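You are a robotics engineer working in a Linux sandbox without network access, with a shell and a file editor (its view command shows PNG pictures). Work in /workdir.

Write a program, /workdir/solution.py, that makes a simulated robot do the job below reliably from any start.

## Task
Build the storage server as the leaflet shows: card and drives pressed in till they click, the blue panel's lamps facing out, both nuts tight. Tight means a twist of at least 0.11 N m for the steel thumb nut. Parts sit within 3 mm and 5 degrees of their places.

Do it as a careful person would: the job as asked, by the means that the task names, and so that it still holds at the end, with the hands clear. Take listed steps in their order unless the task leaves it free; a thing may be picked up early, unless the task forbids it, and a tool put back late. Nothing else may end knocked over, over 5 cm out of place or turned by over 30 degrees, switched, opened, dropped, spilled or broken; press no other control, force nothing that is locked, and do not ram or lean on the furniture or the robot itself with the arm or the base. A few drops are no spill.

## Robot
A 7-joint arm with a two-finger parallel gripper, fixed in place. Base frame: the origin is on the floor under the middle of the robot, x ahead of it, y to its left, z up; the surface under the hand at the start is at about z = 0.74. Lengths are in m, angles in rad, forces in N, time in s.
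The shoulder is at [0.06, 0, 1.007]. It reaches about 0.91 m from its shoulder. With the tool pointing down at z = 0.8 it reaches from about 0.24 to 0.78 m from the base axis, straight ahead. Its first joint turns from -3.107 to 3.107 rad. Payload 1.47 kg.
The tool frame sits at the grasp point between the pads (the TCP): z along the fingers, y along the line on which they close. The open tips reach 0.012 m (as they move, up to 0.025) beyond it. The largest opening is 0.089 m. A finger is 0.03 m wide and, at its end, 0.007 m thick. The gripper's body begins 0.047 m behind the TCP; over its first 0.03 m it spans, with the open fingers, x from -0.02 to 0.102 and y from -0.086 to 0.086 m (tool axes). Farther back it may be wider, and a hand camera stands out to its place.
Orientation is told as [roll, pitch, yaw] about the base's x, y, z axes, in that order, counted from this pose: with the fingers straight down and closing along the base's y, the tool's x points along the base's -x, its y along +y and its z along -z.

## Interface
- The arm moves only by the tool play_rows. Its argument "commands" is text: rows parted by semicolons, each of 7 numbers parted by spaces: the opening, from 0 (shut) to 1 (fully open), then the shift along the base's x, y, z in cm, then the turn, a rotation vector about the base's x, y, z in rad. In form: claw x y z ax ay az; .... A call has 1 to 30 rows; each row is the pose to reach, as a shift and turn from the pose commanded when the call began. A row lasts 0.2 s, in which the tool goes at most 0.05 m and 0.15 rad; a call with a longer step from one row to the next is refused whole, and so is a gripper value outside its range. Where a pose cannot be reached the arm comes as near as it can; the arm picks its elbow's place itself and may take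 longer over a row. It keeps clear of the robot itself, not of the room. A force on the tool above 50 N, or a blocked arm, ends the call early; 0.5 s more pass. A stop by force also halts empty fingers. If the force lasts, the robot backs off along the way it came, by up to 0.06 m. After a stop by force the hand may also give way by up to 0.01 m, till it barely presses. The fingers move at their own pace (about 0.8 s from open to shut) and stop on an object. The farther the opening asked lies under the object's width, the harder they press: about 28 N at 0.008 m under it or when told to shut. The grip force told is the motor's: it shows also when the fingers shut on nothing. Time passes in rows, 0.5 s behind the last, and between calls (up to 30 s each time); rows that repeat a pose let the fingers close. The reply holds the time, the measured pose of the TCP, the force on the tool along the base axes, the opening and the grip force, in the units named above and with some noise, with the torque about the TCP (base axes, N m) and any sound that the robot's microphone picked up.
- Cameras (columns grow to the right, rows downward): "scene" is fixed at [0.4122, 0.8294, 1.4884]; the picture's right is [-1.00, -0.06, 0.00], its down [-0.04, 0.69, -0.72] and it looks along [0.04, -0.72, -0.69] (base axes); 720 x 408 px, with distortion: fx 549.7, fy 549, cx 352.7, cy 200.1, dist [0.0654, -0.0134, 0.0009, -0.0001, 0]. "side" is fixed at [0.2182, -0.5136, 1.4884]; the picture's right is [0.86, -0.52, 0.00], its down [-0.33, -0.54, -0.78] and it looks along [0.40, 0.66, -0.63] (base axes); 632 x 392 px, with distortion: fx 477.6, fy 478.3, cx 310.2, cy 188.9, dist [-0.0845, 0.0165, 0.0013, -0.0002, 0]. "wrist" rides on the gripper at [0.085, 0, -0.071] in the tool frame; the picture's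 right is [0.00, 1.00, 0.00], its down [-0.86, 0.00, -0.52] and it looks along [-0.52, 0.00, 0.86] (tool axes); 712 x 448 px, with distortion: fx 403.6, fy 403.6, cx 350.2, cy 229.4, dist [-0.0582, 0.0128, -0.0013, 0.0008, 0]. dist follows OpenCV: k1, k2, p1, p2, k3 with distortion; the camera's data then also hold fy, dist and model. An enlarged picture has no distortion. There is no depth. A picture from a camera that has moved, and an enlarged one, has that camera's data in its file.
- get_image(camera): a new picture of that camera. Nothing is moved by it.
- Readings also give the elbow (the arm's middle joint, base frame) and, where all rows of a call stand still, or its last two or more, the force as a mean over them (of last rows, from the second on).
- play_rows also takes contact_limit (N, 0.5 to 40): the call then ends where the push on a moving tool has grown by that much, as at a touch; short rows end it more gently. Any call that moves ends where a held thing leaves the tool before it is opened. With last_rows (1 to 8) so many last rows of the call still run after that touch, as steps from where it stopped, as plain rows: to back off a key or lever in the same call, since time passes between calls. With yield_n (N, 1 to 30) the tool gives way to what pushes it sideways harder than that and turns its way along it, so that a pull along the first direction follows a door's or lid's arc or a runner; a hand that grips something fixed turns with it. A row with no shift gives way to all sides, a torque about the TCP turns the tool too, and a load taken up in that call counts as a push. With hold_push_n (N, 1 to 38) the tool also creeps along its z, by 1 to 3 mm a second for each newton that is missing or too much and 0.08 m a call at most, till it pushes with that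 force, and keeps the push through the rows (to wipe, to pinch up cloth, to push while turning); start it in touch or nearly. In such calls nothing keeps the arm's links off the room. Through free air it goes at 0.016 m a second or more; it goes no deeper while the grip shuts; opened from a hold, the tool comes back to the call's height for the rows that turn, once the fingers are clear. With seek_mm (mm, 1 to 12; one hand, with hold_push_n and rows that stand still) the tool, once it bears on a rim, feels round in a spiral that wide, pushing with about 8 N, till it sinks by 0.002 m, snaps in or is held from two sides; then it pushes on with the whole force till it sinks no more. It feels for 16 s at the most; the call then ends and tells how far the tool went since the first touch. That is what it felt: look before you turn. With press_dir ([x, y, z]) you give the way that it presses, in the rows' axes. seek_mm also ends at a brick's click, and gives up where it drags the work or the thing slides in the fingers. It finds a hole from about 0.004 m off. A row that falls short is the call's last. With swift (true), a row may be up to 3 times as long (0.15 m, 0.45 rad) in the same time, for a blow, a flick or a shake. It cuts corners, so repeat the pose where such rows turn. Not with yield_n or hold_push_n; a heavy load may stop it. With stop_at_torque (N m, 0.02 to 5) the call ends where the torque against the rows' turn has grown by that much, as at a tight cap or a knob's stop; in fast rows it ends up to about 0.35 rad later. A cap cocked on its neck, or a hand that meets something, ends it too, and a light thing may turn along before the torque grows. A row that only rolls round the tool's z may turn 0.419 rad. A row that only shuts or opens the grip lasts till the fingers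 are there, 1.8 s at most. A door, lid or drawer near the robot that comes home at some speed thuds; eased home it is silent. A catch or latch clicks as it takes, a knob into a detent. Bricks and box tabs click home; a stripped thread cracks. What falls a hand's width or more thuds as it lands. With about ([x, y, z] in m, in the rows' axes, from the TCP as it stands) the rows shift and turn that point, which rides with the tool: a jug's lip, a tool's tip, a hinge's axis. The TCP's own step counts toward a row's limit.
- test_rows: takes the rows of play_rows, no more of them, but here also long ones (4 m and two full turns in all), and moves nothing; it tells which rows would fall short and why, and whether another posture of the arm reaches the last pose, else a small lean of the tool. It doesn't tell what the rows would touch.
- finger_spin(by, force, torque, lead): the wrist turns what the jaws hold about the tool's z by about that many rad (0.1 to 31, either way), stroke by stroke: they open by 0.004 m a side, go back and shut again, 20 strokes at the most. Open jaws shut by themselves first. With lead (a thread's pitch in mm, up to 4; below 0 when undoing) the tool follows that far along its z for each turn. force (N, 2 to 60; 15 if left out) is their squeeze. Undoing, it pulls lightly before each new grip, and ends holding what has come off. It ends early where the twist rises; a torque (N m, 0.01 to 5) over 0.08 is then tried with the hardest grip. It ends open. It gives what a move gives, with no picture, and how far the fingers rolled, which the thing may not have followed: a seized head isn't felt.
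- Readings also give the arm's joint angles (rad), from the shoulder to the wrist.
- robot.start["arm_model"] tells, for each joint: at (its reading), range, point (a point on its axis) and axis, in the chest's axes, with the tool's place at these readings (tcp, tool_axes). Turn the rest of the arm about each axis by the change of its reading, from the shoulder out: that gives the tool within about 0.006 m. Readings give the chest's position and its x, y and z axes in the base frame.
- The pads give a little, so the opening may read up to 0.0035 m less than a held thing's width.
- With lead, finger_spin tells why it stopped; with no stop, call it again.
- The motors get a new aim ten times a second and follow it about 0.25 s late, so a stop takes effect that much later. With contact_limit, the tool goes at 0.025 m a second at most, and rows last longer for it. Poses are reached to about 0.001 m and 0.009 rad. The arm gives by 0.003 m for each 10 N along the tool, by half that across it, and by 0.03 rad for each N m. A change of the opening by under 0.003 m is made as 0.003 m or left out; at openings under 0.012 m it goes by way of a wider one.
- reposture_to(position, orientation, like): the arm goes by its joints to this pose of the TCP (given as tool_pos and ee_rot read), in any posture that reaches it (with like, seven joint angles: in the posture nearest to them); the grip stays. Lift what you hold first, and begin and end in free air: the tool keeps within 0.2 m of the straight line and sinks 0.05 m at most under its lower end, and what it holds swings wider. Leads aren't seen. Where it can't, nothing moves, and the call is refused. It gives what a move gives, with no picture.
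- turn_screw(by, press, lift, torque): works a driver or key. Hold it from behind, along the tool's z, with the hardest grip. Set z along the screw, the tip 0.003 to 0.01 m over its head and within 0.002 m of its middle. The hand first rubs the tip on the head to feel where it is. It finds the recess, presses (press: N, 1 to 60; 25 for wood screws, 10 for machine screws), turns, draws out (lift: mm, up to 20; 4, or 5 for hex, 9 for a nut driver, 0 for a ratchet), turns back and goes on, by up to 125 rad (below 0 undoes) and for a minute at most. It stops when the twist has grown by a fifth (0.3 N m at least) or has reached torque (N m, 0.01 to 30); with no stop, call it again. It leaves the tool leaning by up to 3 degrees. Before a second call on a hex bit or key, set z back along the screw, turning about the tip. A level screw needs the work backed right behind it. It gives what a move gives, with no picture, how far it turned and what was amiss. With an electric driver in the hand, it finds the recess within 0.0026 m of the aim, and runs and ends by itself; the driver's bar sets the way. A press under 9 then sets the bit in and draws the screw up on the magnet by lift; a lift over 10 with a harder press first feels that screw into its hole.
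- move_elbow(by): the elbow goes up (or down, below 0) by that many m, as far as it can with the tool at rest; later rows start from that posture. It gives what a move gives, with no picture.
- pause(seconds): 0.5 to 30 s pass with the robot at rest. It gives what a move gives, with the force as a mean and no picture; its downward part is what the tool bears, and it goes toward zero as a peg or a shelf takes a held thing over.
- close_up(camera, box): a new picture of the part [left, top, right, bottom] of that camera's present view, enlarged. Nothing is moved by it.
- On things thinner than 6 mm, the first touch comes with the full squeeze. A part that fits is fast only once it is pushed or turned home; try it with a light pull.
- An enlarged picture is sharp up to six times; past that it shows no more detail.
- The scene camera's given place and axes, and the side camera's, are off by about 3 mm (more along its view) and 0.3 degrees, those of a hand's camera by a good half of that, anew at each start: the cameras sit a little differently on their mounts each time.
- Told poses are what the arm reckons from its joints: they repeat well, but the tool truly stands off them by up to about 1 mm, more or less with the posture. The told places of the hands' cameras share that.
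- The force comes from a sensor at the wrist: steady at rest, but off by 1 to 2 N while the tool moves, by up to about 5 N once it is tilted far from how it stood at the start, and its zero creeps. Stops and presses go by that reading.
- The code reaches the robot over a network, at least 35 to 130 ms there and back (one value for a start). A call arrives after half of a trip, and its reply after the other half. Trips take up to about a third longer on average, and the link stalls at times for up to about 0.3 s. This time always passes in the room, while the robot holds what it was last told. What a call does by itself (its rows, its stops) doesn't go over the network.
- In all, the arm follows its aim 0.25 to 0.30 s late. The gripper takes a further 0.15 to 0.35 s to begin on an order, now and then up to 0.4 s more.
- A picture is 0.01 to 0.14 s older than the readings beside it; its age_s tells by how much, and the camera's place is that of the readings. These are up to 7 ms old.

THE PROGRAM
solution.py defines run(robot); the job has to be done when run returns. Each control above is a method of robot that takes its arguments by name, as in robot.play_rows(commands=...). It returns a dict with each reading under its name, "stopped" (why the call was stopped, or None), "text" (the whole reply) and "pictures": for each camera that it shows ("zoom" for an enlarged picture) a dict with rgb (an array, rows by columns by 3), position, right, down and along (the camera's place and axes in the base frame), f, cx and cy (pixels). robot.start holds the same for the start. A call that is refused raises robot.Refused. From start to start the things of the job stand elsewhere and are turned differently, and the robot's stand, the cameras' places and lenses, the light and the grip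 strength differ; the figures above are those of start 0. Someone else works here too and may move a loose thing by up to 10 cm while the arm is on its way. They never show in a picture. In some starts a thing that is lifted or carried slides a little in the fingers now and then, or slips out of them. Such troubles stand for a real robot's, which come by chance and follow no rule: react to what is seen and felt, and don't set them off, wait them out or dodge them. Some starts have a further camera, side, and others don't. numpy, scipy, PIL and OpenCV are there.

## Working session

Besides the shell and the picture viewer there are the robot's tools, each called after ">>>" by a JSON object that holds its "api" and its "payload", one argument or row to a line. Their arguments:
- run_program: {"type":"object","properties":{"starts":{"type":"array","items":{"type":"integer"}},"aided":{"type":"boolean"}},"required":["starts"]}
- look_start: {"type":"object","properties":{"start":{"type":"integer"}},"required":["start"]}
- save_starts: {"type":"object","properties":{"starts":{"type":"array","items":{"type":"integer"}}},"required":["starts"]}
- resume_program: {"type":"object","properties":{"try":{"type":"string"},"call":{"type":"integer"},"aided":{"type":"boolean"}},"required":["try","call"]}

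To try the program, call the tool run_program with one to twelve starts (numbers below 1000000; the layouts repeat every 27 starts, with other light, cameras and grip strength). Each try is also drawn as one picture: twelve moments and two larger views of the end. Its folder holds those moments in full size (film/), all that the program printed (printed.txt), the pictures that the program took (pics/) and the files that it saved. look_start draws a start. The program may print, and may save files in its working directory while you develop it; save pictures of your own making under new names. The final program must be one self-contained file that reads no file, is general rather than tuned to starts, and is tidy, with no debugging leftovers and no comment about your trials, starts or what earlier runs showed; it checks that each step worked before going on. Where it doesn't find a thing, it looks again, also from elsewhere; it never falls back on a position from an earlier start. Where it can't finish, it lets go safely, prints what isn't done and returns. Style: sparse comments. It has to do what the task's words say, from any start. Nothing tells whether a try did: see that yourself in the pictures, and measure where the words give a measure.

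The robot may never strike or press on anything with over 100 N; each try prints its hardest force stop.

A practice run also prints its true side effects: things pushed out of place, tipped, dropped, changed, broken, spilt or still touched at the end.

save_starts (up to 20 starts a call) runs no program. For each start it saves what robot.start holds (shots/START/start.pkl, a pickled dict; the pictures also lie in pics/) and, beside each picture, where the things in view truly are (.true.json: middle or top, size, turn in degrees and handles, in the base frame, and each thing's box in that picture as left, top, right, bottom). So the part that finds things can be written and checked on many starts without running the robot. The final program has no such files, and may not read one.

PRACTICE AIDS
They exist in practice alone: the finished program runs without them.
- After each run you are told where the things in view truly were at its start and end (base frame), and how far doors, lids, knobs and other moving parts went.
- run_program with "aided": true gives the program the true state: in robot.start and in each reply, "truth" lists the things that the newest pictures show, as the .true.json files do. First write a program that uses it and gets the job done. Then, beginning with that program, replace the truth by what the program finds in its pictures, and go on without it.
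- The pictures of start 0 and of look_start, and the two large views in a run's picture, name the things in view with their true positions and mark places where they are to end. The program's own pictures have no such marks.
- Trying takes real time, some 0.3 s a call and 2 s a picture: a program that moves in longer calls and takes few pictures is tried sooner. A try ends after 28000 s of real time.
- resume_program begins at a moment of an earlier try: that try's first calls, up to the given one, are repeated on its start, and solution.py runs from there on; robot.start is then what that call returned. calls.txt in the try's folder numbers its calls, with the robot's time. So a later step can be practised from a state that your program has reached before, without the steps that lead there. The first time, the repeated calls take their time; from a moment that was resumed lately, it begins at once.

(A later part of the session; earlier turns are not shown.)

```bash
cd /workdir/s; cat a_geom.py b_arm.py c_shapes.py
```

```text
"""Builds the storage server. Lengths are in mm and poses are 4 x 4 matrices in the base frame."""
import itertools
from typing import NamedTuple

import cv2
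import numpy as np
from scipy.spatial.transform import Rotation

UP = np.array([0.0, 0.0, 1.0])
DOWN = np.diag([-1.0, 1.0, -1.0, 1.0])
SHOULDER = np.array([60.0, 0.0, 1007.0])
inv, norm, rad = np.linalg.inv, np.linalg.norm, np.radians


class Trouble(Exception):
    pass


class Dropped(Trouble):
    def __init__(self, thing):
        super().__init__('the %s slipped out of the fingers' % thing.kind)
        self.thing = thing


# ---------------------------------------------------------------- geometry

def pose(x=0.0, y=0.0, z=0.0, yaw=0.0):
    c, s = np.cos(yaw), np.sin(yaw)
    return np.array([[c, -s, 0, x], [s, c, 0, y], [0, 0, 1, z], [0, 0, 0, 1]], float)


def turn(vector):
    T = np.eye(4)
    T[:3, :3] = Rotation.from_rotvec(vector).as_matrix()
    return T


def rotvec(T):
    return Rotation.from_matrix(T[:3, :3]).as_rotvec()


def apply(T, points):
    return np.asarray(points, float) @ T[:3, :3].T + T[:3, 3]


def raised(T, dz):
    return pose(z=dz) @ T


def turned_about(T, point, vector):
    return pose(*point) @ turn(vector) @ pose(*-np.asarray(point, float)) @ T


def blend(A, B, f):
    T = turn(f * rotvec(B @ inv(A))) @ A
    T[:3, 3] = A[:3, 3] + f * (B[:3, 3] - A[:3, 3])
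    return T


def wrap(angle):
    return (angle + np.pi) % (2 * np.pi) - np.pi


def yaw_of(T):
    return np.arctan2(-T[0, 1], T[1, 1])


def bearing(p):
    return np.arctan2(p[1] - SHOULDER[1], p[0] - SHOULDER[0])


def radius(p):
    return np.hypot(p[0] - SHOULDER[0], p[1] - SHOULDER[1])


def polar(r, az, z):
    return np.array([SHOULDER[0] + r * np.cos(az), SHOULDER[1] + r * np.sin(az), z])


def outward(az):
    """Axis about which the fingers swing away from the robot."""
    return np.array([np.sin(az), -np.cos(az), 0.0])


def slack(T):
    """How far the arm is from being stretched straight with the tool at T."""
    wrist = T[:3, 3] - 247 * T[:3, 2] - SHOULDER
    across = wrist - T[:3, 2] * (wrist @ T[:3, 2])
    return 645 - norm(wrist - 76 * across / norm(across))


def tilt_and_spin(T):
    """The tool's tilt from straight down, and its spin counted from the last joint's dead spot."""
    axis = np.cross(-UP, T[:3, 2])
    tilt = axis / max(norm(axis), 1e-9) * np.arctan2(norm(axis), -T[2, 2])
    return tilt, (yaw_of(turn(-tilt) @ T) - bearing(T[:3, 3])) % (2 * np.pi)


def spin_room(T):
    return np.pi - abs(tilt_and_spin(T)[1] - np.pi)


def leaned(T, pivot, margin=5):
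    """T, swung outward about the pivot as far as the reach makes necessary."""
    for angle in np.arange(0, 1.0, 0.02):
        Q = turned_about(T, pivot, angle * outward(bearing(pivot)))
        if slack(Q) > margin:
            break
    return Q


# ---------------------------------------------------------------- the arm

class Arm:
    """Keeps the commanded pose (aim) apart from the measured one (at)."""

    def __init__(self, robot):
        self.robot = robot
        self.read(robot.start)
        self.aim, self.opening = self.at, self.width

    def read(self, reply):
        self.reply, self.text = reply, reply.get('text', '')
        self.at = pose(*1000 * np.array(reply['tool_pos']))
        self.at[:3, :3] = Rotation.from_euler('xyz', reply['ee_rot']).as_matrix() @ DOWN[:3, :3]
        self.width, self.force = 1000 * reply['width'], np.array(reply['force'], float)

    def play(self, path, **options):
        """Runs along the poses; False if the arm stopped on the way."""
        for first in range(0, len(path), 30):
            part, claw = path[first:first + 30], np.clip(self.opening / 89, 0, 1)
            rows = [(claw, *(T[:3, 3] - self.aim[:3, 3]) / 10, *rotvec(T @ inv(self.aim))) for T in part]
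            self.read(self.robot.play_rows(
                commands=';'.join(' '.join('%.5f' % v for v in row) for row in rows), **options))
            DEBUG_TEXT(self)
            if 'on the row' in self.text:
                way = part[-1][:3, 3] - self.aim[:3, 3]
                self.aim = blend(self.aim, part[-1], (self.at - self.aim)[:3, 3] @ way / max(way @ way, 1e-9))
                return False
            if self.reply['stopped'] or 'short' in self.text or 'left the tool' in self.text:
                self.aim = self.at
                return False
            self.aim = part[-1]
        return True

    def line(self, T, step=40.0, rest=0, **options):
        start, way = self.aim, T[:3, 3] - self.aim[:3, 3]
        n = max(1, int(np.ceil(max(norm(way) / step, norm(rotvec(T @ inv(start))) / 0.14))))
        return self.play([blend(start, T, k / n) for k in range(1, n + 1)] + [T] * rest, **options)

    def grip(self, opening):
        self.opening = opening
        self.play([self.aim] * 3)

    def travel(self, goal, floor, tip=(0, 0, 25)):
        """Goes up, over and gently down, with the point tip (tool frame) no lower than floor on the way over."""
        def state(T):
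            p, (tilt, spin) = apply(T, tip), tilt_and_spin(T)
            return np.array([*p, *tilt[:2], spin + wrap(bearing(T[:3, 3]) - bearing(p))])

        def tool(s):
            T = turn([s[3], s[4], 0]) @ pose(yaw=s[5] + bearing(s)) @ DOWN
            return leaned(pose(*s[:3]) @ T @ pose(*-np.array(tip, float)), s[:3], min(5, slack(goal) - 1))

        a, b = state(self.aim), state(goal)
        stops = [a, np.r_[a[:2], max(a[2], floor), a[3:]], np.r_[b[:2], max(b[2], floor), b[3:]], b]
        path, ends = [self.aim], []
        for u, v in zip(stops, stops[1:]):
            n = int(np.ceil(max(norm(v[:3] - u[:3]) / 30, norm(v[3:] - u[3:]) / 0.11)))
            for T in [tool(u + (v - u) * k / n) for k in range(1, n + 1)] + [tool(v)] * (n > 0):
                last = path[-1]
                m = max(1, int(np.ceil(max(norm(T[:3, 3] - last[:3, 3]) / 48, norm(rotvec(T @ inv(last))) / 0.145))))
                path += [blend(last, T, k / m) for k in range(1, m + 1)]
            ends.append(len(path))
        if b[2] > floor - 3:
            return self.play(path[1:] + [goal])
        return self.play(path[1:ends[1]]) and self.play(path[ends[1]:] + [goal], contact_limit=7)

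    def unfold(self, T):
        """Takes the posture with the elbow straight up, at T."""
        euler = Rotation.from_matrix((T @ DOWN)[:3, :3]).as_euler('xyz')
        like = [bearing(T[:3, 3]), 0, 0, 1.8, 0, 1.5, np.pi - tilt_and_spin(T)[1]]
        self.read(self.robot.reposture_to(position=list(T[:3, 3] / 1000), orientation=list(euler), like=like))
        self.aim = T

    def settle(self, T, point=(0, 0, 0)):
        """Goes to T; returns the shift that makes up for the tool's remaining lean at that point of it."""
        self.line(T, rest=1, contact_limit=6)
        off, lean = (self.at - self.aim)[:3, 3], rotvec(self.at @ inv(self.aim))
        # errors below the arm's smallest step cannot be corrected
        self.aim = turned_about(self.aim, self.aim[:3, 3], 0.7 * lean * (np.abs(lean) > 0.006))
        self.aim = pose(*0.7 * off * (np.abs(off) > 0.6)) @ self.aim
        if np.abs(lean).max() > 0.006:
            self.line(T, rest=1, contact_limit=6)
        return pose(*((T - self.at)[:2, :3] @ point))

    def relax(self):
        """Takes the strain out of the arm while it touches something."""
        for _ in range(2):
            self.line(self.at, rest=1)

    def press(self, most):
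        """Bears straight down, harder and harder, till a click is heard or the force is most."""
        start, zero, depth = self.aim, self.force, self.at[2, 3]
        clicked = False
        while not clicked and self.force[2] - zero[2] < most and depth - self.at[2, 3] < 14 and start[2, 3] - self.aim[2, 3] < 45:
            push = self.force - zero
            step = np.r_[np.clip(0.12 * push[:2], -1, 1), -np.clip((most + 1 - push[2]) / 2, 1.5, 4)]
            if not self.line(pose(*step) @ self.aim, rest=2):
                break
            clicked = self.clicked()
            DEBUG('   press', np.round(self.force - zero, 1), np.round(self.aim[:3, 3] - start[:3, 3], 1), np.round(self.at[:3, 3] - start[:3, 3], 1), clicked)
        self.line(raised(start, self.at[2, 3] - start[2, 3]), step=6, rest=1)
        return clicked or self.clicked()

    def clicked(self):
        return any('snap' in line or 'click' in line for line in self.text.split('\n') if line.startswith('heard'))


# ---------------------------------------------------------------- shapes of the things

def as_boxes(blocks):
    return np.array([np.sort(np.reshape(b[:6], (3, 2)), 1).T for b in blocks], float)


def corners(box, margin=0.0):
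    return np.array(list(itertools.product(*zip(box[0] - margin, box[1] + margin))))


class Shape:
    """Blocks (x0, x1, y0, y1, z0, z1, with a chamfer's width and height) and drawn outlines."""

    def __init__(self, blocks, outlines=(), step=3.0):
        self.boxes = as_boxes(blocks)
        self.size = np.abs(self.boxes).max((0, 1))
        edges = [(a, b) for loop in outlines for a, b in zip(loop, np.roll(loop, -1, 0))]
        for block, ((x0, y0, z0), (x1, y1, z1)) in zip(blocks, self.boxes):
            levels = [(0, z0), (0, z1 - block[7]), (block[6], z1)] if len(block) > 6 else [(0, z0), (0, z1)]
            rings = [np.array([(x0 + i, y0 + i, z), (x1 - i, y0 + i, z), (x1 - i, y1 - i, z), (x0 + i, y1 - i, z)])
                     for i, z in levels]
            edges += [(a, b) for ring in rings for a, b in zip(ring, np.roll(ring, -1, 0))]
            edges += list(zip(*rings[:2]))
        points, along = [], []
        for a, b in edges:
            n = max(1, round(norm(b - a) / step))
            points += [a + (b - a) * (k + 0.5) / n for k in range(n)]
            along += [(b - a) / norm(b - a)] * n
        self.points, self.along = np.array(points), np.array(along)
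        self.cores = self.boxes + np.array([[0.06, 0.06, 0.06], [-0.06, -0.06, -0.06]])
        self.cores[:, 1, 2] -= [block[7] if len(block) > 6 else 0 for block in blocks]

    def hides(self, points, eye):
        way = eye - points
        way[np.abs(way) < 1e-9] = 1e-9
        hidden = np.zeros(len(points), bool)
        for low, high in self.cores:
            a, b = (low - points) / way, (high - points) / way
            hidden |= np.maximum(np.minimum(a, b).max(1), 0) < np.minimum(np.maximum(a, b).min(1), 1)
        return hidden


def circle(x, y, z, r, n=16):
    a = np.arange(n) * 2 * np.pi / n
    return np.c_[x + r * np.cos(a), y + r * np.sin(a), np.full(n, z)]


def oblong(x, y0, y1, z):
    return np.array([(-x, y0, z), (x, y0, z), (x, y1, z), (-x, y1, z)], float)


def slab(length, thickness, top, bottom=0):
    return -length / 2, length / 2, -thickness / 2, thickness / 2, bottom, top


BAYS = (-36, -12, 12, 36)
STUDS = ((-60, -78), (60, 78))
POST_TOP, STUD_TOP, FLOOR = 124.3, 135, 12


def frame_shape():
    def guides(half, gap, top):
        for s in (-1, 1):
            yield s * half, s * (half + 3), -gap - 3, gap + 3, FLOOR, top, 0.95, 2.1
            for t in (-1, 1):
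                yield s * (half - 5), s * (half + 1.8), t * gap, t * (gap + 3), FLOOR, top, 0.95, 2.1

    blocks = [(*slab(134, 170, FLOOR), 0.6, 0.6), (-23.15, 23.15, -64.25, -55.95, FLOOR, 22.4)]
    for sx, sy in itertools.product((-1, 1), repeat=2):
        x, y, rest = 60 * sx, 78 * sy, (FLOOR, POST_TOP, 0.95, 2.1)
        blocks.append((x - 5, x + 5, y - 5, y + 5, *rest))
        for s in (-1, 1):
            blocks.append((x + 1.92 * s, x + 5 * s, y - 4 * sy, y - 10.5 * sy, *rest))
            blocks.append((x - 4 * sx, x - 10.5 * sx, y + 1.92 * s, y + 5 * s, *rest))
    for x in BAYS:
        blocks += [(x - 4.75, x + 4.75, -41.45, 29.45, FLOOR, 15.75), (x - 1.3, x + 1.3, -34, 2, 15.75, 20.7)]
        blocks += [(x + b[2], x + b[3], b[0] - 6, b[1] - 6, *b[4:]) for b in guides(35.45, 5.1, 52.4)]
    for y, gap, top in ((47.1, 7.9, 42.4), (66.1, 1.87, 57.5)):
        blocks += [(b[0], b[1], b[2] + y, b[3] + y, *b[4:]) for b in guides(40.5, gap, top)]
    blocks += [(x - 2.3, x + 2.3, y - 2.3, y + 2.3, POST_TOP, STUD_TOP) for x, y in STUDS]
    return Shape(blocks, [oblong(21.15, -61.85, -58.35, 22.4), oblong(53.1, -66.8, 43.2, FLOOR + 0.1)])


def nut_shape():
    shape = Shape([slab(12, 12, 13.5)], [circle(0, 0, 14, 2.8, 12), circle(0, 0, 14, 8.3, 28), circle(0, 0, 0, 8.8, 28)])
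    shape.points, shape.along = shape.points[:68], shape.along[:68]
    shape.boxes, shape.size = np.array([[(-9, -9, 0), (9, 9, 14)]], float), np.array([9, 9, 14.0])
    return shape


SHAPES = {
    'frame': frame_shape(),
    'drive rack': Shape([slab(189, 254, 7.5)]),
    'panel rack': Shape([slab(169, 145, 7.5)]),
    'fan': Shape([slab(80, 15, 80)]),
    'screen': Shape([slab(80, 3, 96)]),
    'card': Shape([slab(84, 1.6, 58, 8.5)]),
    'drive': Shape([(*slab(70, 9.5, 100), 0.3, 0.3)]),
    'front panel': Shape([slab(109, 3, 111)]),
    'vented panel': Shape([slab(109, 3, 111)]),
    'side panel': Shape([slab(145, 3, 111)]),
    'comb': Shape([slab(100, 22, 15, 9.5)] + [(a, b, -11, 11, 0, 9.5) for a, b in
                                              ((-50, -41.5), (-30.5, -17.5), (-6.5, 6.5), (17.5, 30.5), (41.5, 50))]),
    'lid': Shape([slab(170, 134, 3), slab(89.2, 13.6, 27.5, 20), (-44.6, -32.6, -6.8, 6.8, 3, 20), (32.6, 44.6, -6.8, 6.8, 3, 20)],
                 [circle(y, -x, 3, 3.3, 8) for x, y in STUDS]),
    'nut': nut_shape(),
}


class Thing:
    """A thing on the bench, or one that stands in a holder: local is its pose in there."""

    def __init__(self, kind, local, holder=None):
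        self.kind, self.shape, self.parts, self.holder = kind, SHAPES[kind], [], None
        self.attach(holder, local)

    def attach(self, holder, local):
        if self.holder:
            self.holder.parts.remove(self)
        self.holder, self.local = holder, local
        if holder:
            holder.parts.append(self)

    @property
    def T(self):
        return self.holder.T @ self.local if self.holder else self.local

    @T.setter
    def T(self, T):
        self.local = inv(self.holder.T) @ T if self.holder else T

    def family(self):
        return [self] + self.parts


def make(kind, T):
    thing = Thing(kind, T)
    if kind == 'drive rack':
        stock = [('fan', -47, 88, 0), ('screen', 47, 88, 0), ('card', 0, -102, 0)]
        stock += [('drive', x, -12, np.pi / 2) for x in (66, 22, -22, -66)]
    elif kind == 'panel rack':
        stock = [(k, 0, 37 * i - 55.5, 0) for i, k in enumerate(('front panel', 'vented panel', 'side panel', 'side panel'))]
    else:
        stock = []
    for part, x, y, yaw in stock:
        Thing(part, pose(x, y, 8, yaw), thing)
    return thing
```

```bash
cd /workdir/s; cat d_vision.py e_search.py
```

```text
# ---------------------------------------------------------------- pictures

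CAMERA = np.array([[0, -0.856, -0.517, 85], [1, 0, 0, 0], [0, -0.517, 0.856, -70.5], [0, 0, 0, 1]])


def fingertip(opening):
    """How far the fingers reach past the TCP."""
    return np.sqrt(55 ** 2 - (opening / 2 - 9) ** 2) - 29.3


def hand_boxes(opening, top=-200):
    """Five boxes for the hand's body and camera, then those for the fingers."""
    w, tip = opening / 2, fingertip(opening)
    blocks = [(-28, 28, -52, 52, top, -46), (-38, 38, -52, 52, top, -85), (-57, 0, -17, 17, top, -82),
              (74, 110, -14, 14, top, -66), (0, 80, -6, 6, top, -88), (-15, 15, -w - 18, w + 18, top, tip - 40)]
    blocks += [(-7, 7, -w - out, w + out, top, tip - back) for out, back in ((30, 47), (42, 56), (53, 62))]
    for s in (-1, 1):
        blocks += [(-15, 15, s * w, s * (w + 7), top, tip), (-8, 8, s * w, s * (w + 14), top, tip - 9)]
    return as_boxes(blocks)


def twist(v):
    return pose(*v[:3]) @ turn(v[3:])


class View:
    """An undistorted picture from the hand camera."""

    def __init__(self, picture, opening):
        f, fy = picture['f'], picture.get('fy', picture['f'])
        self.f, self.centre = f, np.array([picture['cx'], picture['cy']])
        lens = [np.array([[f, 0, self.centre[0]], [0, g, self.centre[1]], [0, 0, 1]]) for g in (fy, f)]
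        self.rgb = cv2.undistort(picture['rgb'], lens[0], np.array(picture.get('dist', np.zeros(5)), float), None, lens[1])
        self.tone = cv2.GaussianBlur(np.sqrt(self.rgb.astype(np.float32) + 4) * 16, (0, 0), 0.6)
        u, _, v = np.linalg.svd(np.c_[picture['right'], picture['down'], picture['along']])
        self.told = pose(*1000 * np.array(picture['position']))
        self.told[:3, :3] = u @ v
        self.T = self.told
        self.clear = np.zeros(self.rgb.shape[:2], np.uint8)
        self.clear[4:-4, 4:-4] = 1
        for box in hand_boxes(opening, -62)[5:]:
            self.blank(self.clear, self.told @ inv(CAMERA), box, 3)
        self.colours = None

    def blank(self, mask, T, box, margin):
        outline = np.clip(self.project(apply(T, corners(box, margin))), -9999, 9999)
        cv2.fillConvexPoly(mask, cv2.convexHull(outline.astype(np.int32)), 0)

    def pixel(self, points):
        return self.centre + self.f * points[..., :2] / np.maximum(points[..., 2:], 1e-3)

    def project(self, points):
        return self.pixel(apply(inv(self.T), points))

    def shows(self, uv, mask=None):
        uv = np.round(np.clip(uv, 0, np.array(self.clear.shape[::-1]) - 1)).astype(int)
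        return (self.clear if mask is None else mask)[uv[..., 1], uv[..., 0]] > 0

    def sample(self, image, uv):
        uv = uv.astype(np.float32)
        return cv2.remap(image, uv[..., 0], uv[..., 1], cv2.INTER_LINEAR, borderMode=cv2.BORDER_REPLICATE)

    def colour(self):
        """Per pixel: redness, blueness and lightness as logarithms, the bench's grey being zero."""
        if self.colours is None:
            r, g, b = np.log(cv2.GaussianBlur(self.rgb.astype(np.float32), (0, 0), 0.8) + 8).transpose(2, 0, 1)
            c = np.dstack([r - g, b - g, (r + g + b) / 3])
            some = c[::4, ::4][self.clear[::4, ::4] > 0]
            grey = np.median(some, 0)
            for width in (3, 2, 1.5, 1, 1, 1):
                grey = some[(np.abs(some - grey) < width * np.array([0.04, 0.04, 0.25])).all(1)].mean(0)
            self.colours = c - grey
        return self.colours


def edge_points(view, things, others):
    """Points on the edges of the things that the view shows, and the edges' normals in the picture."""
    points = np.concatenate([apply(t.T, t.shape.points) for t in things])
    along = np.concatenate([t.shape.along @ t.T[:3, :3].T for t in things])
    uv = view.project(points)
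    tangent = view.project(points + along) - uv
    length = norm(tangent, axis=1)
    keep = np.flatnonzero(view.shows(uv) & (length * norm(points - view.T[:3, 3], axis=1) > 0.25 * view.f))
    for t in list(things) + list(others):
        local = inv(t.T)
        keep = keep[~t.shape.hides(apply(local, points[keep]), apply(local, view.T[:3, 3]))]
    return points[keep], tangent[keep][:, ::-1] * (1, -1) / length[keep, None]


def contrast(view, uv, normal, span):
    """The contrast across each edge point, for offsets of up to span pixels."""
    offsets = np.arange(-span - 1, span + 1.01, 0.5)
    line = uv[:, None] + normal[:, None] * offsets[:, None]
    tangent = normal[:, None, ::-1] * (1, -1)
    tone = sum(view.sample(view.tone, line + k * tangent) for k in (-2, -1, 0, 1, 2)) / 5
    return offsets[1:-1], norm(tone[:, 2:] - tone[:, :-2], axis=2) / np.sqrt(3)


def nearest_edges(view, uv, normal, span):
    offsets, g = contrast(view, uv, normal, span)
    inner = g[:, 1:-1]
    merit = ((inner >= g[:, :-2]) & (inner > g[:, 2:]) & (inner > 1.2)) * inner / (inner + 4)
    k = (merit * np.exp(-0.5 * (offsets[1:-1] / (0.6 * span)) ** 2)).argmax(1)
    row = np.arange(len(uv))
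    a, b, c = g[row, k], g[row, k + 1], g[row, k + 2]
    offset = offsets[k + 1] + np.clip(0.25 * (a - c) / np.minimum(a - 2 * b + c, -1e-6), -0.25, 0.25)
    return offset, merit[row, k]


def slopes(camera, f, T, points, normal):
    """Pixels along the normals per twist of the thing at T (six columns) and of the camera (six more)."""
    p = apply(inv(camera), points)
    g = f / p[:, 2:] * np.c_[normal, -(normal * p[:, :2]).sum(1) / p[:, 2]]
    local = g @ camera[:3, :3].T @ T[:3, :3]
    return np.c_[local, np.cross(apply(inv(T), points), local), -g, -np.cross(p, g)]


def robust_step(J, offset, weight, spread, moved=0.0):
    """Least squares that discounts stray edges; spread is how far each unknown may be from its first guess."""
    step, stiffness = np.zeros(J.shape[1]), 3 / np.square(spread)
    for _ in range(8):
        error = offset - J @ step
        w = weight / (1 + (error / max(0.4, np.median(np.abs(error[weight > 0])))) ** 2)
        step = np.linalg.solve(J.T @ (J * w[:, None]) + np.diag(stiffness), J.T @ (w * offset) - stiffness * moved)
    return step


ON_BENCH = (20, 20, 0.01, 1e-5, 1e-5, 0.2)


def fit(view, thing, others, shift=8.0, swing=0.07, spread=ON_BENCH, whole=True):
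    """Moves the thing's pose onto its edges in the view; returns how well they match, from 0 to 1."""
    things = thing.family() if whole else [thing]
    others = [t for t in others if t not in things]
    points, normal = edge_points(view, things, others)
    if len(points) < 20:
        return 0.0
    if shift:
        some = slice(None, None, 1 + len(points) // 500)
        J = slopes(view.T, view.f, thing.T, points[some], normal[some])[:, [0, 1, 5]]
        pitch = 1.0 / np.percentile(np.abs(J), 80, axis=0)
        axes = [np.linspace(-s, s, 2 * min(int(np.ceil(s / p)), 12) + 1) for s, p in zip((shift, shift, swing), pitch)]
        trials = np.stack(np.meshgrid(*axes), -1).reshape(-1, 3).astype(np.float32)
        span = int(min(60, np.ceil((np.abs(J) @ (shift, shift, swing)).max()) + 2))
        _, g = contrast(view, view.project(points[some]), normal[some], span)
        g = cv2.GaussianBlur(g / (g + 5), (0, 1), 1.2)
        g -= 0.7 * cv2.blur(g, (13, 1))
        column = np.clip(2 * (J.astype(np.float32) @ trials.T + span + 0.75), 0, g.shape[1] - 1).astype(np.int16)
        x, y, yaw = trials[np.take_along_axis(g, column, 1).sum(0).argmax()]
        thing.T = thing.T @ pose(x, y, 0, yaw)
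    moved = np.zeros(6)
    for span in (3, 2.5, 2, 2):
        points, normal = edge_points(view, things, others)
        if len(points) < 20:
            return 0.0
        offset, weight = nearest_edges(view, view.project(points), normal, span)
        if np.count_nonzero(weight) < 10:
            return 0.0
        J = slopes(view.T, view.f, thing.T, points, normal)[:, :6]
        step = robust_step(J, offset, weight, spread, moved)
        thing.T, moved = thing.T @ twist(step), moved + step
    return float(np.mean(weight * np.exp(-0.5 * ((offset - J @ step) / 0.7) ** 2)))


def calibrate(views, frame, others, mount):
    """The hand camera's true place on its mount, from views of the frame that differ by the last joint."""
    T, seen = frame.T, []
    for view in views:
        view.T, frame.T = view.told @ twist(mount), T
        fit(view, frame, others, spread=(20, 20, 4, 0.006, 0.006, 0.2))
        points, normal = edge_points(view, [frame], [t for t in others if t is not frame])
        uv = view.project(points)
        offset, weight = nearest_edges(view, uv, normal, 2)
        seen.append((view, apply(inv(frame.T), points), uv + normal * offset[:, None], normal, weight))
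    spread, moved = (20, 20, 0.01, 0.004, 0.004, 0.2, 3, 3, 30, 0.003, 0.003, 0.003), np.r_[np.zeros(6), mount]
    for _ in range(3):
        rows = []
        for view, local, uv, normal, weight in seen:
            view.T, points = view.told @ twist(moved[6:]), apply(T, local)
            offset = ((uv - view.project(points)) * normal).sum(1)
            rows.append(np.c_[slopes(view.T, view.f, T, points, normal), offset, weight / 10])
        rows = np.concatenate(rows)
        step = robust_step(rows[:, :12], rows[:, 12], rows[:, 13], spread, moved)
        T, moved = T @ twist(step[:6]), moved + step
    frame.T = T
    DEBUG('calibrate', np.round(moved * ([1] * 3 + [1e3] * 3 + [1] * 3 + [1e3] * 3), 1), np.median(np.abs(rows[:, 12])).round(2))
    return moved[6:]


# ---------------------------------------------------------------- finding things

def like(colour, red, blue, width):
    return np.exp(-((colour[..., 0] - red) / width[0]) ** 2 - ((colour[..., 1] - blue) / width[1]) ** 2)


def ramp(value, low, high):
    return np.clip((value - low) / (high - low), 0, 1)


def pink(c):
    return like(c, 0.29, 0.11, (0.15, 0.1))


def slate(c):
    return like(c, -0.03, 0.085, (0.07, 0.06)) * ramp(c[..., 2], -0.05, -0.2)


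def dark(c):
    return np.maximum(slate(c), np.maximum(ramp(c[..., 2], -0.45, -0.7) * (c[..., 0] < 0.12), c[..., 0] < -0.15))


def red(c):
    return ramp(c[..., 0], 0.5, 0.8) * (c[..., 1] > -0.25)


def bare(c):
    return (np.abs(c[..., 0]) < 0.08) & (np.abs(c[..., 1] + 0.015) < 0.065) & (np.abs(c[..., 2] + 0.1) < 0.42)


PAINT = {'drive rack': (pink, 8), 'panel rack': (pink, 8), 'frame': (dark, 12), 'lid': (slate, 3), 'comb': (red, 15)}


def grid(centre, half, cell):
    steps = np.arange(-half, half + 0.1, cell)
    return np.dstack(np.meshgrid(centre[0] + steps, centre[1] + steps))


def from_above(view, xy, z, mask=None):
    """The view's colours on a level grid, and where it shows that grid."""
    uv = view.project(np.dstack([xy, np.full(xy.shape[:2], z)]))
    return view.sample(view.colour(), uv), view.shows(uv, mask)


def best_view(views, thing):
    points = np.concatenate([apply(t.T, t.shape.points[::5]) for t in thing.family()])
    return max(views, key=lambda v: v.shows(v.project(points)).mean() - norm(v.T[:2, 3] - thing.T[:2, 3]) / 2000)


def oblong_candidates(kind, views, centre, half, bench, count=4):
    """Poses at which an oblong of the kind's size and colour stands out."""
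    (test, height), size, cell = PAINT[kind], SHAPES[kind].size, 3.0
    xy = grid(centre, half, cell)
    layers = [from_above(view, xy, bench + height) for view in views]
    marks = [test(c) * seen for c, seen in layers]
    paint = np.max(marks, 0) if test is pink else sum(marks) / np.maximum(sum(seen for _, seen in layers), 1)
    paint = paint.astype(np.float32)
    best, yaws = np.full(paint.shape, -1.0), np.zeros(paint.shape)
    reach = int(norm(size[:2] + 14) / cell) + 1
    around = grid((0, 0), reach * cell, cell)
    for yaw in rad(np.arange(0, 180, 4)):
        depth = (size[:2] - np.abs(around @ pose(yaw=yaw)[:2, :2])).min(2)
        inside = ramp(depth, -1.5, 1.5) * np.where(depth < 14, 1, 0.3)
        outside = ramp(depth, 1.5, -1.5) * (depth > -12)
        kernel = (inside / inside.sum() - outside / outside.sum()).astype(np.float32)
        score = cv2.filter2D(paint, -1, kernel, borderType=cv2.BORDER_CONSTANT)
        yaws[score > best], best = yaw, np.maximum(best, score)
    for _ in range(count):
        i = np.unravel_index(best.argmax(), best.shape)
        if best[i] < 0.15:
            break
        yield pose(*xy[i], bench, yaws[i]), best[i]
        best[norm(xy - xy[i], axis=2) < 60] = -1


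def find_oblong(thing, views, others, centre, half, bench):
    """Puts the thing where it fits best; returns how sure that is."""
    flips = {'panel rack': (0, 1, 2, 3), 'drive rack': (0, 2), 'frame': (0, 2)}.get(thing.kind, (0,))
    full = {'comb': 0.8, 'lid': 0.6}.get(thing.kind, 0.4)
    found = [(0.0, thing.T)]
    for T, merit in oblong_candidates(thing.kind, views, centre, half, bench):
        if any(t.holder is None and t is not thing and norm(t.T[:2, 3] - T[:2, 3]) < 25 for t in others):
            continue
        for flip in flips:
            thing.T = T @ pose(yaw=flip * np.pi / 2)
            view = best_view(views, thing)
            match = fit(view, thing, others, 11, 0.09) * min(1, merit / full)
            for part in thing.parts:
                if part.kind == 'front panel':
                    face = apply(part.T, [[(x, 0, z) for x in range(-45, 46, 10) for z in (70, 85, 105)]])
                    match *= 0.6 + 0.4 * min(1, 2 * (view.sample(view.colour(), view.project(face))[..., 1] > 0.2).mean())
            found.append((match, thing.T))
    found.sort(key=lambda entry: -entry[0])
    DEBUG(thing.kind, [round(float(f[0]), 2) for f in found[:4]])
    match, thing.T = found[0]
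    return match


def nut_candidates(views, others, centre, half, bench):
    """Places where a dark hole shows in a pale ring on the bare bench, the likeliest first."""
    xy, around = grid(centre, half, 1.25), grid((0, 0), 10, 1.25)
    r, sector = norm(around, axis=2), (np.arctan2(around[..., 1], around[..., 0]) * 3 / np.pi).round() % 6
    found = []
    for view in views:
        colour, seen = from_above(view, xy, bench + 14)
        mean = lambda image, mask: cv2.filter2D(np.ascontiguousarray(image, np.float32), -1, (mask / mask.sum()).astype(np.float32))
        ring = np.min([mean(colour[..., 2], (r > 4.5) & (r < 7) & (sector == k)) for k in range(6)], 0)
        score = (ring - mean(colour[..., 2], r < 1.9)) * (ring > -0.35) * seen
        score *= mean(np.abs(colour[..., :2]).max(2), r < 7) < 0.12
        peaks = np.argwhere((score == cv2.dilate(score, np.ones((9, 9)))) & (score > 0.2))
        for i in sorted(map(tuple, peaks), key=lambda i: -score[i])[:12]:
            nut = Thing('nut', pose(*xy[i], bench))
            if any(t.holder is None and (np.abs(apply(inv(t.T), nut.T[:3, 3])[:2]) < t.shape.size[:2] + 5).all() for t in others):
                continue
            near = circle(*xy[i], bench, 22, 24)
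            shown = view.shows(view.project(near))
            for t in others:
                shown &= ~t.shape.hides(apply(inv(t.T), near), apply(inv(t.T), view.T[:3, 3]))
            clear = (bare(view.sample(view.colour(), view.project(near)[None])[0]) | ~shown).mean()
            found.append((fit(view, nut, others, 2, 0) * clear * min(1, score[i] / 0.45), nut.T))
    places = []
    for merit, T in sorted(found, key=lambda entry: -entry[0]):
        if merit > 0.3 and all(norm(T[:2, 3] - Q[:2, 3]) > 14 for _, Q in places):
            places.append((merit, T))
    return places
```

```bash
cd /workdir/s; cat f_plan.py z_debug.py mk.py off.py x_resume.py at.py t6.py
```

```text
# ---------------------------------------------------------------- planning

class Slot(NamedTuple):
    """A part's place in the frame. It enters its guides at the height mouth, and the fingertips stay above lowest."""
    kind: str
    x: float
    y: float
    yaw: float
    seat: float
    mouth: float
    lowest: float = 0.0
    off_centre: float = 0.0

    def at(self, z):
        return pose(self.x, self.y, z, self.yaw)


SLOTS = [Slot('fan', 0, 47.1, 0, FLOOR, 42.4),
         Slot('screen', 0, 66.1, 0, FLOOR, 57.5, lowest=94),
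         Slot('card', 0, -60.1, 0, 14.3, 22.4),
         *[Slot('drive', x, -6, np.pi / 2, 15.8, 52.4) for x in BAYS],
         Slot('comb', 0, -6, 0, 106.5, 115.8, lowest=117.3),
         Slot('front panel', 0, -78, 0, FLOOR, POST_TOP),
         Slot('vented panel', 0, 78, 0, FLOOR, POST_TOP, lowest=110),
         *[Slot('side panel', x, 0, np.pi / 2, FLOOR, POST_TOP, off_centre=24) for x in (-60, 60)],
         Slot('lid', 0, 0, np.pi / 2, POST_TOP, STUD_TOP),
         *[Slot('nut', x, y, 0, POST_TOP + 2.7, STUD_TOP) for x, y in STUDS]]

# width between the fingers, and how far below the top the fingertips go
GRIPS = {'fan': (15, 32), 'screen': (3, 24), 'card': (1.6, 12), 'drive': (9.5, 32), 'comb': (22, 12),
         'front panel': (3, 32), 'vented panel': (3, 24), 'side panel': (3, 32), 'lid': (13.6, 21), 'nut': (18, 12)}
EITHER_WAY = ('comb', 'side panel', 'lid')
HOVER = 15


def upright(kind, x=0.0, yaw=0.0, depth=None):
    """The tool's pose, in the part's own axes, for a grip from straight above."""
    width, usual = GRIPS[kind]
    return pose(x, 0, SHAPES[kind].size[2] - (depth or usual) + fingertip(width), yaw) @ DOWN


def slanted(yaw, tilt):
    """A grip on a nut with the tool tilted about the line on which the fingers close."""
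    x = 11 * np.clip(tilt / rad(45), -1, 1)
    beyond = (5 - (15 - abs(x)) * np.sin(abs(tilt))) / np.cos(tilt)
    return pose(0, 0, 7, yaw) @ DOWN @ turn([0, -tilt, 0]) @ pose(-x, 0, beyond - fingertip(18))


def backed(T, distance):
    return T @ pose(z=-distance)


def box_distance(points, boxes):
    d = np.maximum(boxes[:, None, 0] - points, points - boxes[:, None, 1])
    return (norm(np.maximum(d, 0), axis=2) + np.minimum(d.max(2), 0)).min()


def clearance(T, opening, things):
    """The gap between the hand at T and the things."""
    boxes, gap = hand_boxes(opening), 50.0
    tips = apply(T, np.concatenate([corners(b) for b in boxes]))
    for t in things:
        if norm(t.T[:2, 3] - T[:2, 3]) < norm(t.shape.size[:2]) + 220:
            points = apply(inv(T) @ t.T, t.shape.points[::3])
            gap = min(gap, box_distance(points, boxes), box_distance(apply(inv(t.T), tips), t.shape.boxes))
    return gap


def awkwardness(T, opening, things, way=25):
    """How ill the pose suits the arm: out of reach, at the last joint's stop, or close to things."""
    reach = min(slack(T), slack(backed(T, way)), slack(raised(T, way)))
    gap = clearance(T, opening, things)
    return (100 * max(0, 4 - reach) + max(0, 15 - reach) + 300 * max(0, 0.2 - spin_room(T)) + 4 * max(0, 1.2 - spin_room(T))
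            + 30 * max(0, 4 - gap) + max(0, 12 - gap))


def nut_grips(nut, things, tilts=(0, 15, 30, 40, 48)):
    """Grips on the nut with their costs, the best first."""
    options = []
    for tilt in rad(tilts):
        for yaw, side in itertools.product(rad(np.arange(0, 360, 15)), (1, -1) if tilt else (1,)):
            grip = slanted(yaw, side * tilt)
            options.append((awkwardness(nut.T @ grip, 32, things) + (tilt > 0) * 14 + 5 * tilt, grip))
        options.sort(key=lambda option: option[0])
        if options[0][0] < 20:
            break
    return options


class Floorplan:
    """Which spots of the bench are bare, and which are taken by things that aren't part of the job."""
    CELL = 2.5

    def __init__(self, views, things, centre, bench):
        self.xy = grid(centre, 560, self.CELL)
        votes = looks = 0
        for view in views:
            mask = view.clear.copy()
            for t in things:
                for box in t.shape.boxes:
                    view.blank(mask, t.T, box, 8)
            colour, seen = from_above(view, self.xy, bench, mask)
            votes, looks = votes + bare(colour) * seen, looks + seen
        self.foreign = cv2.morphologyEx((2 * votes < looks).astype(np.uint8), cv2.MORPH_OPEN, np.ones((3, 3))) > 0
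        self.unseen = looks == 0
        for t in things:
            self.unseen &= ~self.cover(t, 30)

    def cover(self, thing, margin, shift=(0, 0, 0)):
        """The spots under the thing and, with a shift, all that it slides over."""
        outline = apply(thing.T, corners(np.array([-thing.shape.size, thing.shape.size]), margin))
        cells = (np.r_[outline, outline + shift][:, :2] - self.xy[0, 0]) / self.CELL
        mask = np.zeros(self.foreign.shape, np.uint8)
        return cv2.fillConvexPoly(mask, cv2.convexHull(np.round(cells).astype(np.int32)), 1) > 0

    def shift(self, holder, tips, fixed, loose, keep_off=False):
        """The cheapest slide after which the fingertips reach all tips upright, and the loose things in its way."""
        def reaches(shift):
            return all(slack(pose(*(p + shift + 25 * UP)) @ DOWN) > 9 for p in apply(holder.T, tips))

        if reaches(0):
            return np.zeros(3), []
        taken, here = self.foreign | keep_off, self.cover(holder, 4)
        for t in fixed:
            taken = taken | self.cover(t, 4)
        options = []
        for angle in bearing(holder.T[:3, 3]) + rad(np.arange(100, 261, 5)):
            way = np.array([np.cos(angle), np.sin(angle), 0])
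            length = next((s for s in range(6, 180, 3) if reaches(s * way)), None)
            if length:
                swept = self.cover(holder, 4, length * way) & ~here
                blockers = [t for t in loose if (swept & self.cover(t, 5)).any()]
                cost = length + 40 * len(blockers) + 15 * (swept & taken).sum() + 40 * (length > 45)
                options.append((cost, length * way, blockers))
        if not options:
            raise Trouble('the %s is out of reach' % holder.kind)
        DEBUG('shift', holder.kind, [(round(o[0]), o[1].round(), len(o[2])) for o in sorted(options, key=lambda option: option[0])[:1]])
        return min(options, key=lambda option: option[0])[1:]

    def spots(self, thing, others, keep_off):
        """Free places for the thing, the nearest first."""
        taken = self.foreign | self.unseen | keep_off
        for t in others:
            taken = taken | self.cover(t, 0 if not t.parts and t.kind != 'frame' else 50 if thing.kind == 'nut' else 20)
        r = norm(self.xy - SHOULDER[:2], axis=2)
        around, found = grid((0, 0), 140, self.CELL), []
        for swing in rad([0] if thing.kind == 'nut' else np.arange(-75, 91, 15)):
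            yaw = yaw_of(thing.T) + swing
            outline = (np.abs(around @ pose(yaw=yaw)[:2, :2]) < thing.shape.size[:2] + 16).all(2)
            crowd = cv2.filter2D(taken.astype(np.float32), -1, outline.astype(np.float32), borderType=cv2.BORDER_REPLICATE)
            for p in self.xy[::4, ::4][((crowd < 0.5) & (r > 330) & (r < 660))[::4, ::4]]:
                found.append((norm(p - thing.T[:2, 3]) + 30 * abs(swing), *p, yaw))
        return [pose(x, y, thing.T[2, 3], yaw) for _, x, y, yaw in sorted(found)]


def DEBUG(*a):
    with open('debug.txt','a') as f: print(*a,file=f)
_print=print
def print(*a,**k):
    _print(*a,**k)
    if 'file' not in k: DEBUG('##',*a)
def DEBUG_TEXT(arm):
    L=[l[:140] for l in arm.text.split('\n') if l.split(':')[0] not in ('mean force','clock','tool_pos','ee_rot','force','moment','width','grasp_force','joint angles','elbow','chest position','chest axes',"joints allow a turn about the tool's z of") and 'changed by as much' not in l and l.strip()]
    if L: DEBUG('   !!',arm.reply['clock'],L,arm.at[:3,3].round(),'w',arm.width)
def DEBUG_END(b):
    print('END',len(b.frame.parts) if b.frame else 0,b.arm.reply['clock'])

def DEBUG_SAVE(b,slot):
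    import pickle
    DEBUG('==',slot.kind,b.arm.reply['clock'])
    pack=lambda t:(t.kind,t.local,[pack(p) for p in t.parts],b.origins.get(t))
    pickle.dump(dict(roots=[pack(t) for t in b.roots],plan={k:(np.packbits(v),v.shape) if v.dtype==bool else v[0,0] for k,v in b.floorplan.__dict__.items()},bench=b.bench,mount=b.mount,heading=b.heading,aim=b.arm.aim,opening=b.arm.opening,clock=b.arm.reply['clock']),open('state%02d.pkl'%len(b.frame.parts),'wb'))
import sys,re
src=''.join(open('/workdir/s/%s.py'%n).read() for n in ('a_geom','b_arm','c_shapes','d_vision','e_search','f_plan','g_build'))
if 'final' in sys.argv: src=''.join(l for l in src.splitlines(True) if not l.lstrip().startswith('DEBUG'))
else: src+='\n'+open('/workdir/s/z_debug.py').read()+''.join(open('/workdir/s/%s.py'%n).read() for n in sys.argv[1:])
compile(src,'solution.py','exec'); open('/workdir/solution.py','w').write(src); print(len(src.splitlines()),'lines')
import sys,glob,json,numpy as np,cv2
sys.path.insert(0,'/workdir/w')
from mont import mont
import lay
def raw(f):
    d=json.load(open(f[:-4]+'.json'))
    for k in ('position','right','down','along'): d[k]=np.array(d[k])
    d['rgb']=cv2.imread(f)[:,:,::-1].copy(); d['name']=f.split('/')[-1][:-4]; return d
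def files(run): return [f for f in sorted(glob.glob(f'/workdir/runs/{run}/pics/*_wrist.png')) if '/000_' not in f]
SETS=[d.split('/')[-1] for d in sorted(glob.glob('/workdir/runs/01[56]_*'))]
def truth(run):
    s=int(run.split('start')[1])%27; T=lay.things(s); g=lambda n:[t for t in T if t['name']==n]
    P=lambda t:(np.array(t['centre'][:2])*1000,np.radians(t['yaw'])); o={}
    c,y=P(g('server fan')[0]); o['A']=(c-lay.rz(y)@[-47,88],y)
    c,y=P(g('front panel')[0]); o['B']=(c-lay.rz(y)@[0,-55.5],y)
    for k,n in (('frame','server frame'),('lid','server lid'),('comb','drive comb')):
        if g(n): o[k]=P(g(n)[0])
    o['nuts']=[P(t)[0] for t in g('steel thumb nut')]
    return o
def lib(*names):
    g={'__name__':'sol'}
    for n in names: exec(compile(open('/workdir/s/'+n+'.py').read(),n,'exec'),g)
    return g
def overlay(g,view,things,others=(),scale=1.3,im=None,col=(0,0,255)):
    if im is None: im=cv2.resize((255*((view.rgb[:,:,::-1]*(0.6+0.4*view.clear[...,None]))/255.)**0.7).astype(np.uint8),None,fx=scale,fy=scale,interpolation=cv2.INTER_CUBIC)
    P,n=g['edge_points'](view,things,[t for t in others if t not in things])
    for u,v in (view.project(P)+.5)*scale-.5: cv2.circle(im,(int(u*8),int(v*8)),5,col,-1,cv2.LINE_AA,3)
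    return im
def mount(run):
    L=open(f'/workdir/runs/{run}/debug.txt').read().split('calibrate [')[-1].split(']')[0].split()
    return np.array([float(x) for x in L[6:]])*([1]*3+[1e-3]*3)
def bench(run): return 740+float(open(f'/workdir/runs/{run}/debug.txt').read().split('bench rise')[1].split()[0])
def sights(run):
    "(slot index, label, picture file, following lines) for each sight after the calibration"
    L=[l.rstrip() for l in open(f'/workdir/runs/{run}/debug.txt')]; F=files(run); out=[]; n=-1
    # walk backwards: every picture late in the run belongs to one 'sight frame/rack' line
    idx=[i for i,l in enumerate(L) if l.startswith('  sight')]
    slot={}
    for i,l in enumerate(L):
        n+=l.startswith('=='); slot[i]=n
    return L,F,idx,slot


def restore(b):
    import pickle,glob
    run=open('/workdir/s/resume.txt').read().strip()
    S=min((pickle.load(open(f,'rb')) for f in glob.glob('/workdir/runs/%s/state*.pkl'%run)),key=lambda s:abs(s['clock']-b.arm.reply['clock']))
    def unpack(p,holder=None):
        t=Thing(p[0],p[1],holder)
        for q in p[2]: unpack(q,t)
        if p[3] is not None: b.origins[t]=p[3]
        return t
    b.roots=[unpack(p) for p in S['roots']]; b.frame=next(t for t in b.roots if t.kind=='frame')
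    b.bench,b.mount,b.heading,b.arm.aim,b.arm.opening=(S[k] for k in ('bench','mount','heading','aim','opening'))
    b.floorplan=Floorplan.__new__(Floorplan)
    for k,v in S['plan'].items(): setattr(b.floorplan,k,grid(v+560,560,2.5) if k=='xy' else np.unpackbits(v[0])[:np.prod(v[1])].reshape(v[1])>0)
    print('resumed',S['clock'],b.arm.reply['clock'])
def build(b):
    restore(b); b.fit_all()
Builder.build=build
import sys,pickle
run,n=sys.argv[1],int(sys.argv[2]); open('/workdir/s/resume.txt','w').write(run)
c=pickle.load(open('/workdir/runs/%s/state%02d.pkl'%(run,n),'rb'))['clock']
print(run,'call',min((abs(float(l.split()[1])-c),int(l.split()[0])) for l in open('/workdir/runs/%s/calls.txt'%run) if l[0].isdigit()))
import off,cv2,numpy as np,sys,re
g=off.lib('a_geom','c_shapes','d_vision','e_search','f_plan'); globals().update(g)
import pickle,glob
np.set_printoptions(precision=2,suppress=True,linewidth=200)
def unpack(p,holder=None):
    t=Thing(p[0],p[1],holder)
    for q in p[2]: unpack(q,t)
    return t
def state(run,n): 
    S=pickle.load(open('/workdir/runs/%s/state%02d.pkl'%(run,n),'rb')); return S,{p[0]:unpack(p) for p in S['roots']}
def pics_of(run,n):
    calls=[l.split() for l in open(f'/workdir/runs/{run}/calls.txt') if 'get_image' in l]
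    F=off.files(run); t0=state(run,n)[0]['clock']; t1=state(run,n+1)[0]['clock'] if glob.glob('/workdir/runs/%s/state%02d.pkl'%(run,n+1)) else 1e9
    return [f for f,c in zip(F,calls) if t0<float(c[1])<t1]
def ends(v,t,others):
    out=[]; h=t.shape.size
    for s in (-1,1):
        P=apply(t.T,[(s*h[0],y,h[2]) for y in np.array([-.3,0,.3])*h[1]]); uv=v.project(P)
        d=v.project(P+t.T[:3,0])-uv; k=norm(d[0])
        if not v.shows(uv).all() or any(o.shape.hides(apply(inv(o.T),P),apply(inv(o.T),v.T[:3,3])).any() for o in others if o is not t): out.append(np.nan); continue
        o,c=contrast(v,uv,d/k,6); c=c.mean(0); i=c[1:-1].argmax()+1
        out.append((o[i]+0.25*(c[i-1]-c[i+1])/min(c[i-1]-2*c[i]+c[i+1],-1e-6))/k if c[i]>4 else np.nan)
    return out
if __name__=='__main__':
  for run in ['024_start%d'%s for s in (128,110,118,111,122)]:
    print(run)
    for n in (3,4,5,6,7):
        S,R=state(run,n); F=pics_of(run,n)
        for f,k,w in ((F[0],'drive rack',23.5),(F[-1],'frame',9.4 if n<7 else 22)):
            if k=='drive rack' and n==7: continue
            v=View(off.raw(f),w); v.T=v.told@twist(S['mount']); r=R[k]
            m=fit(v,r,r.family(),8,0.06,(20,20,.7,.003,.003,.2))
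            D=[t for t in r.parts if t.kind=='drive']
            if D: print('  ',n,k,round(m,2),'cam side',np.sign(apply(inv(D[0].T),v.T[:3,3])[0]),np.array([ends(v,t,r.family()) for t in D]).tolist().__repr__() if 0 else ' '.join(str(np.array(ends(v,t,r.family()))) for t in D))
```

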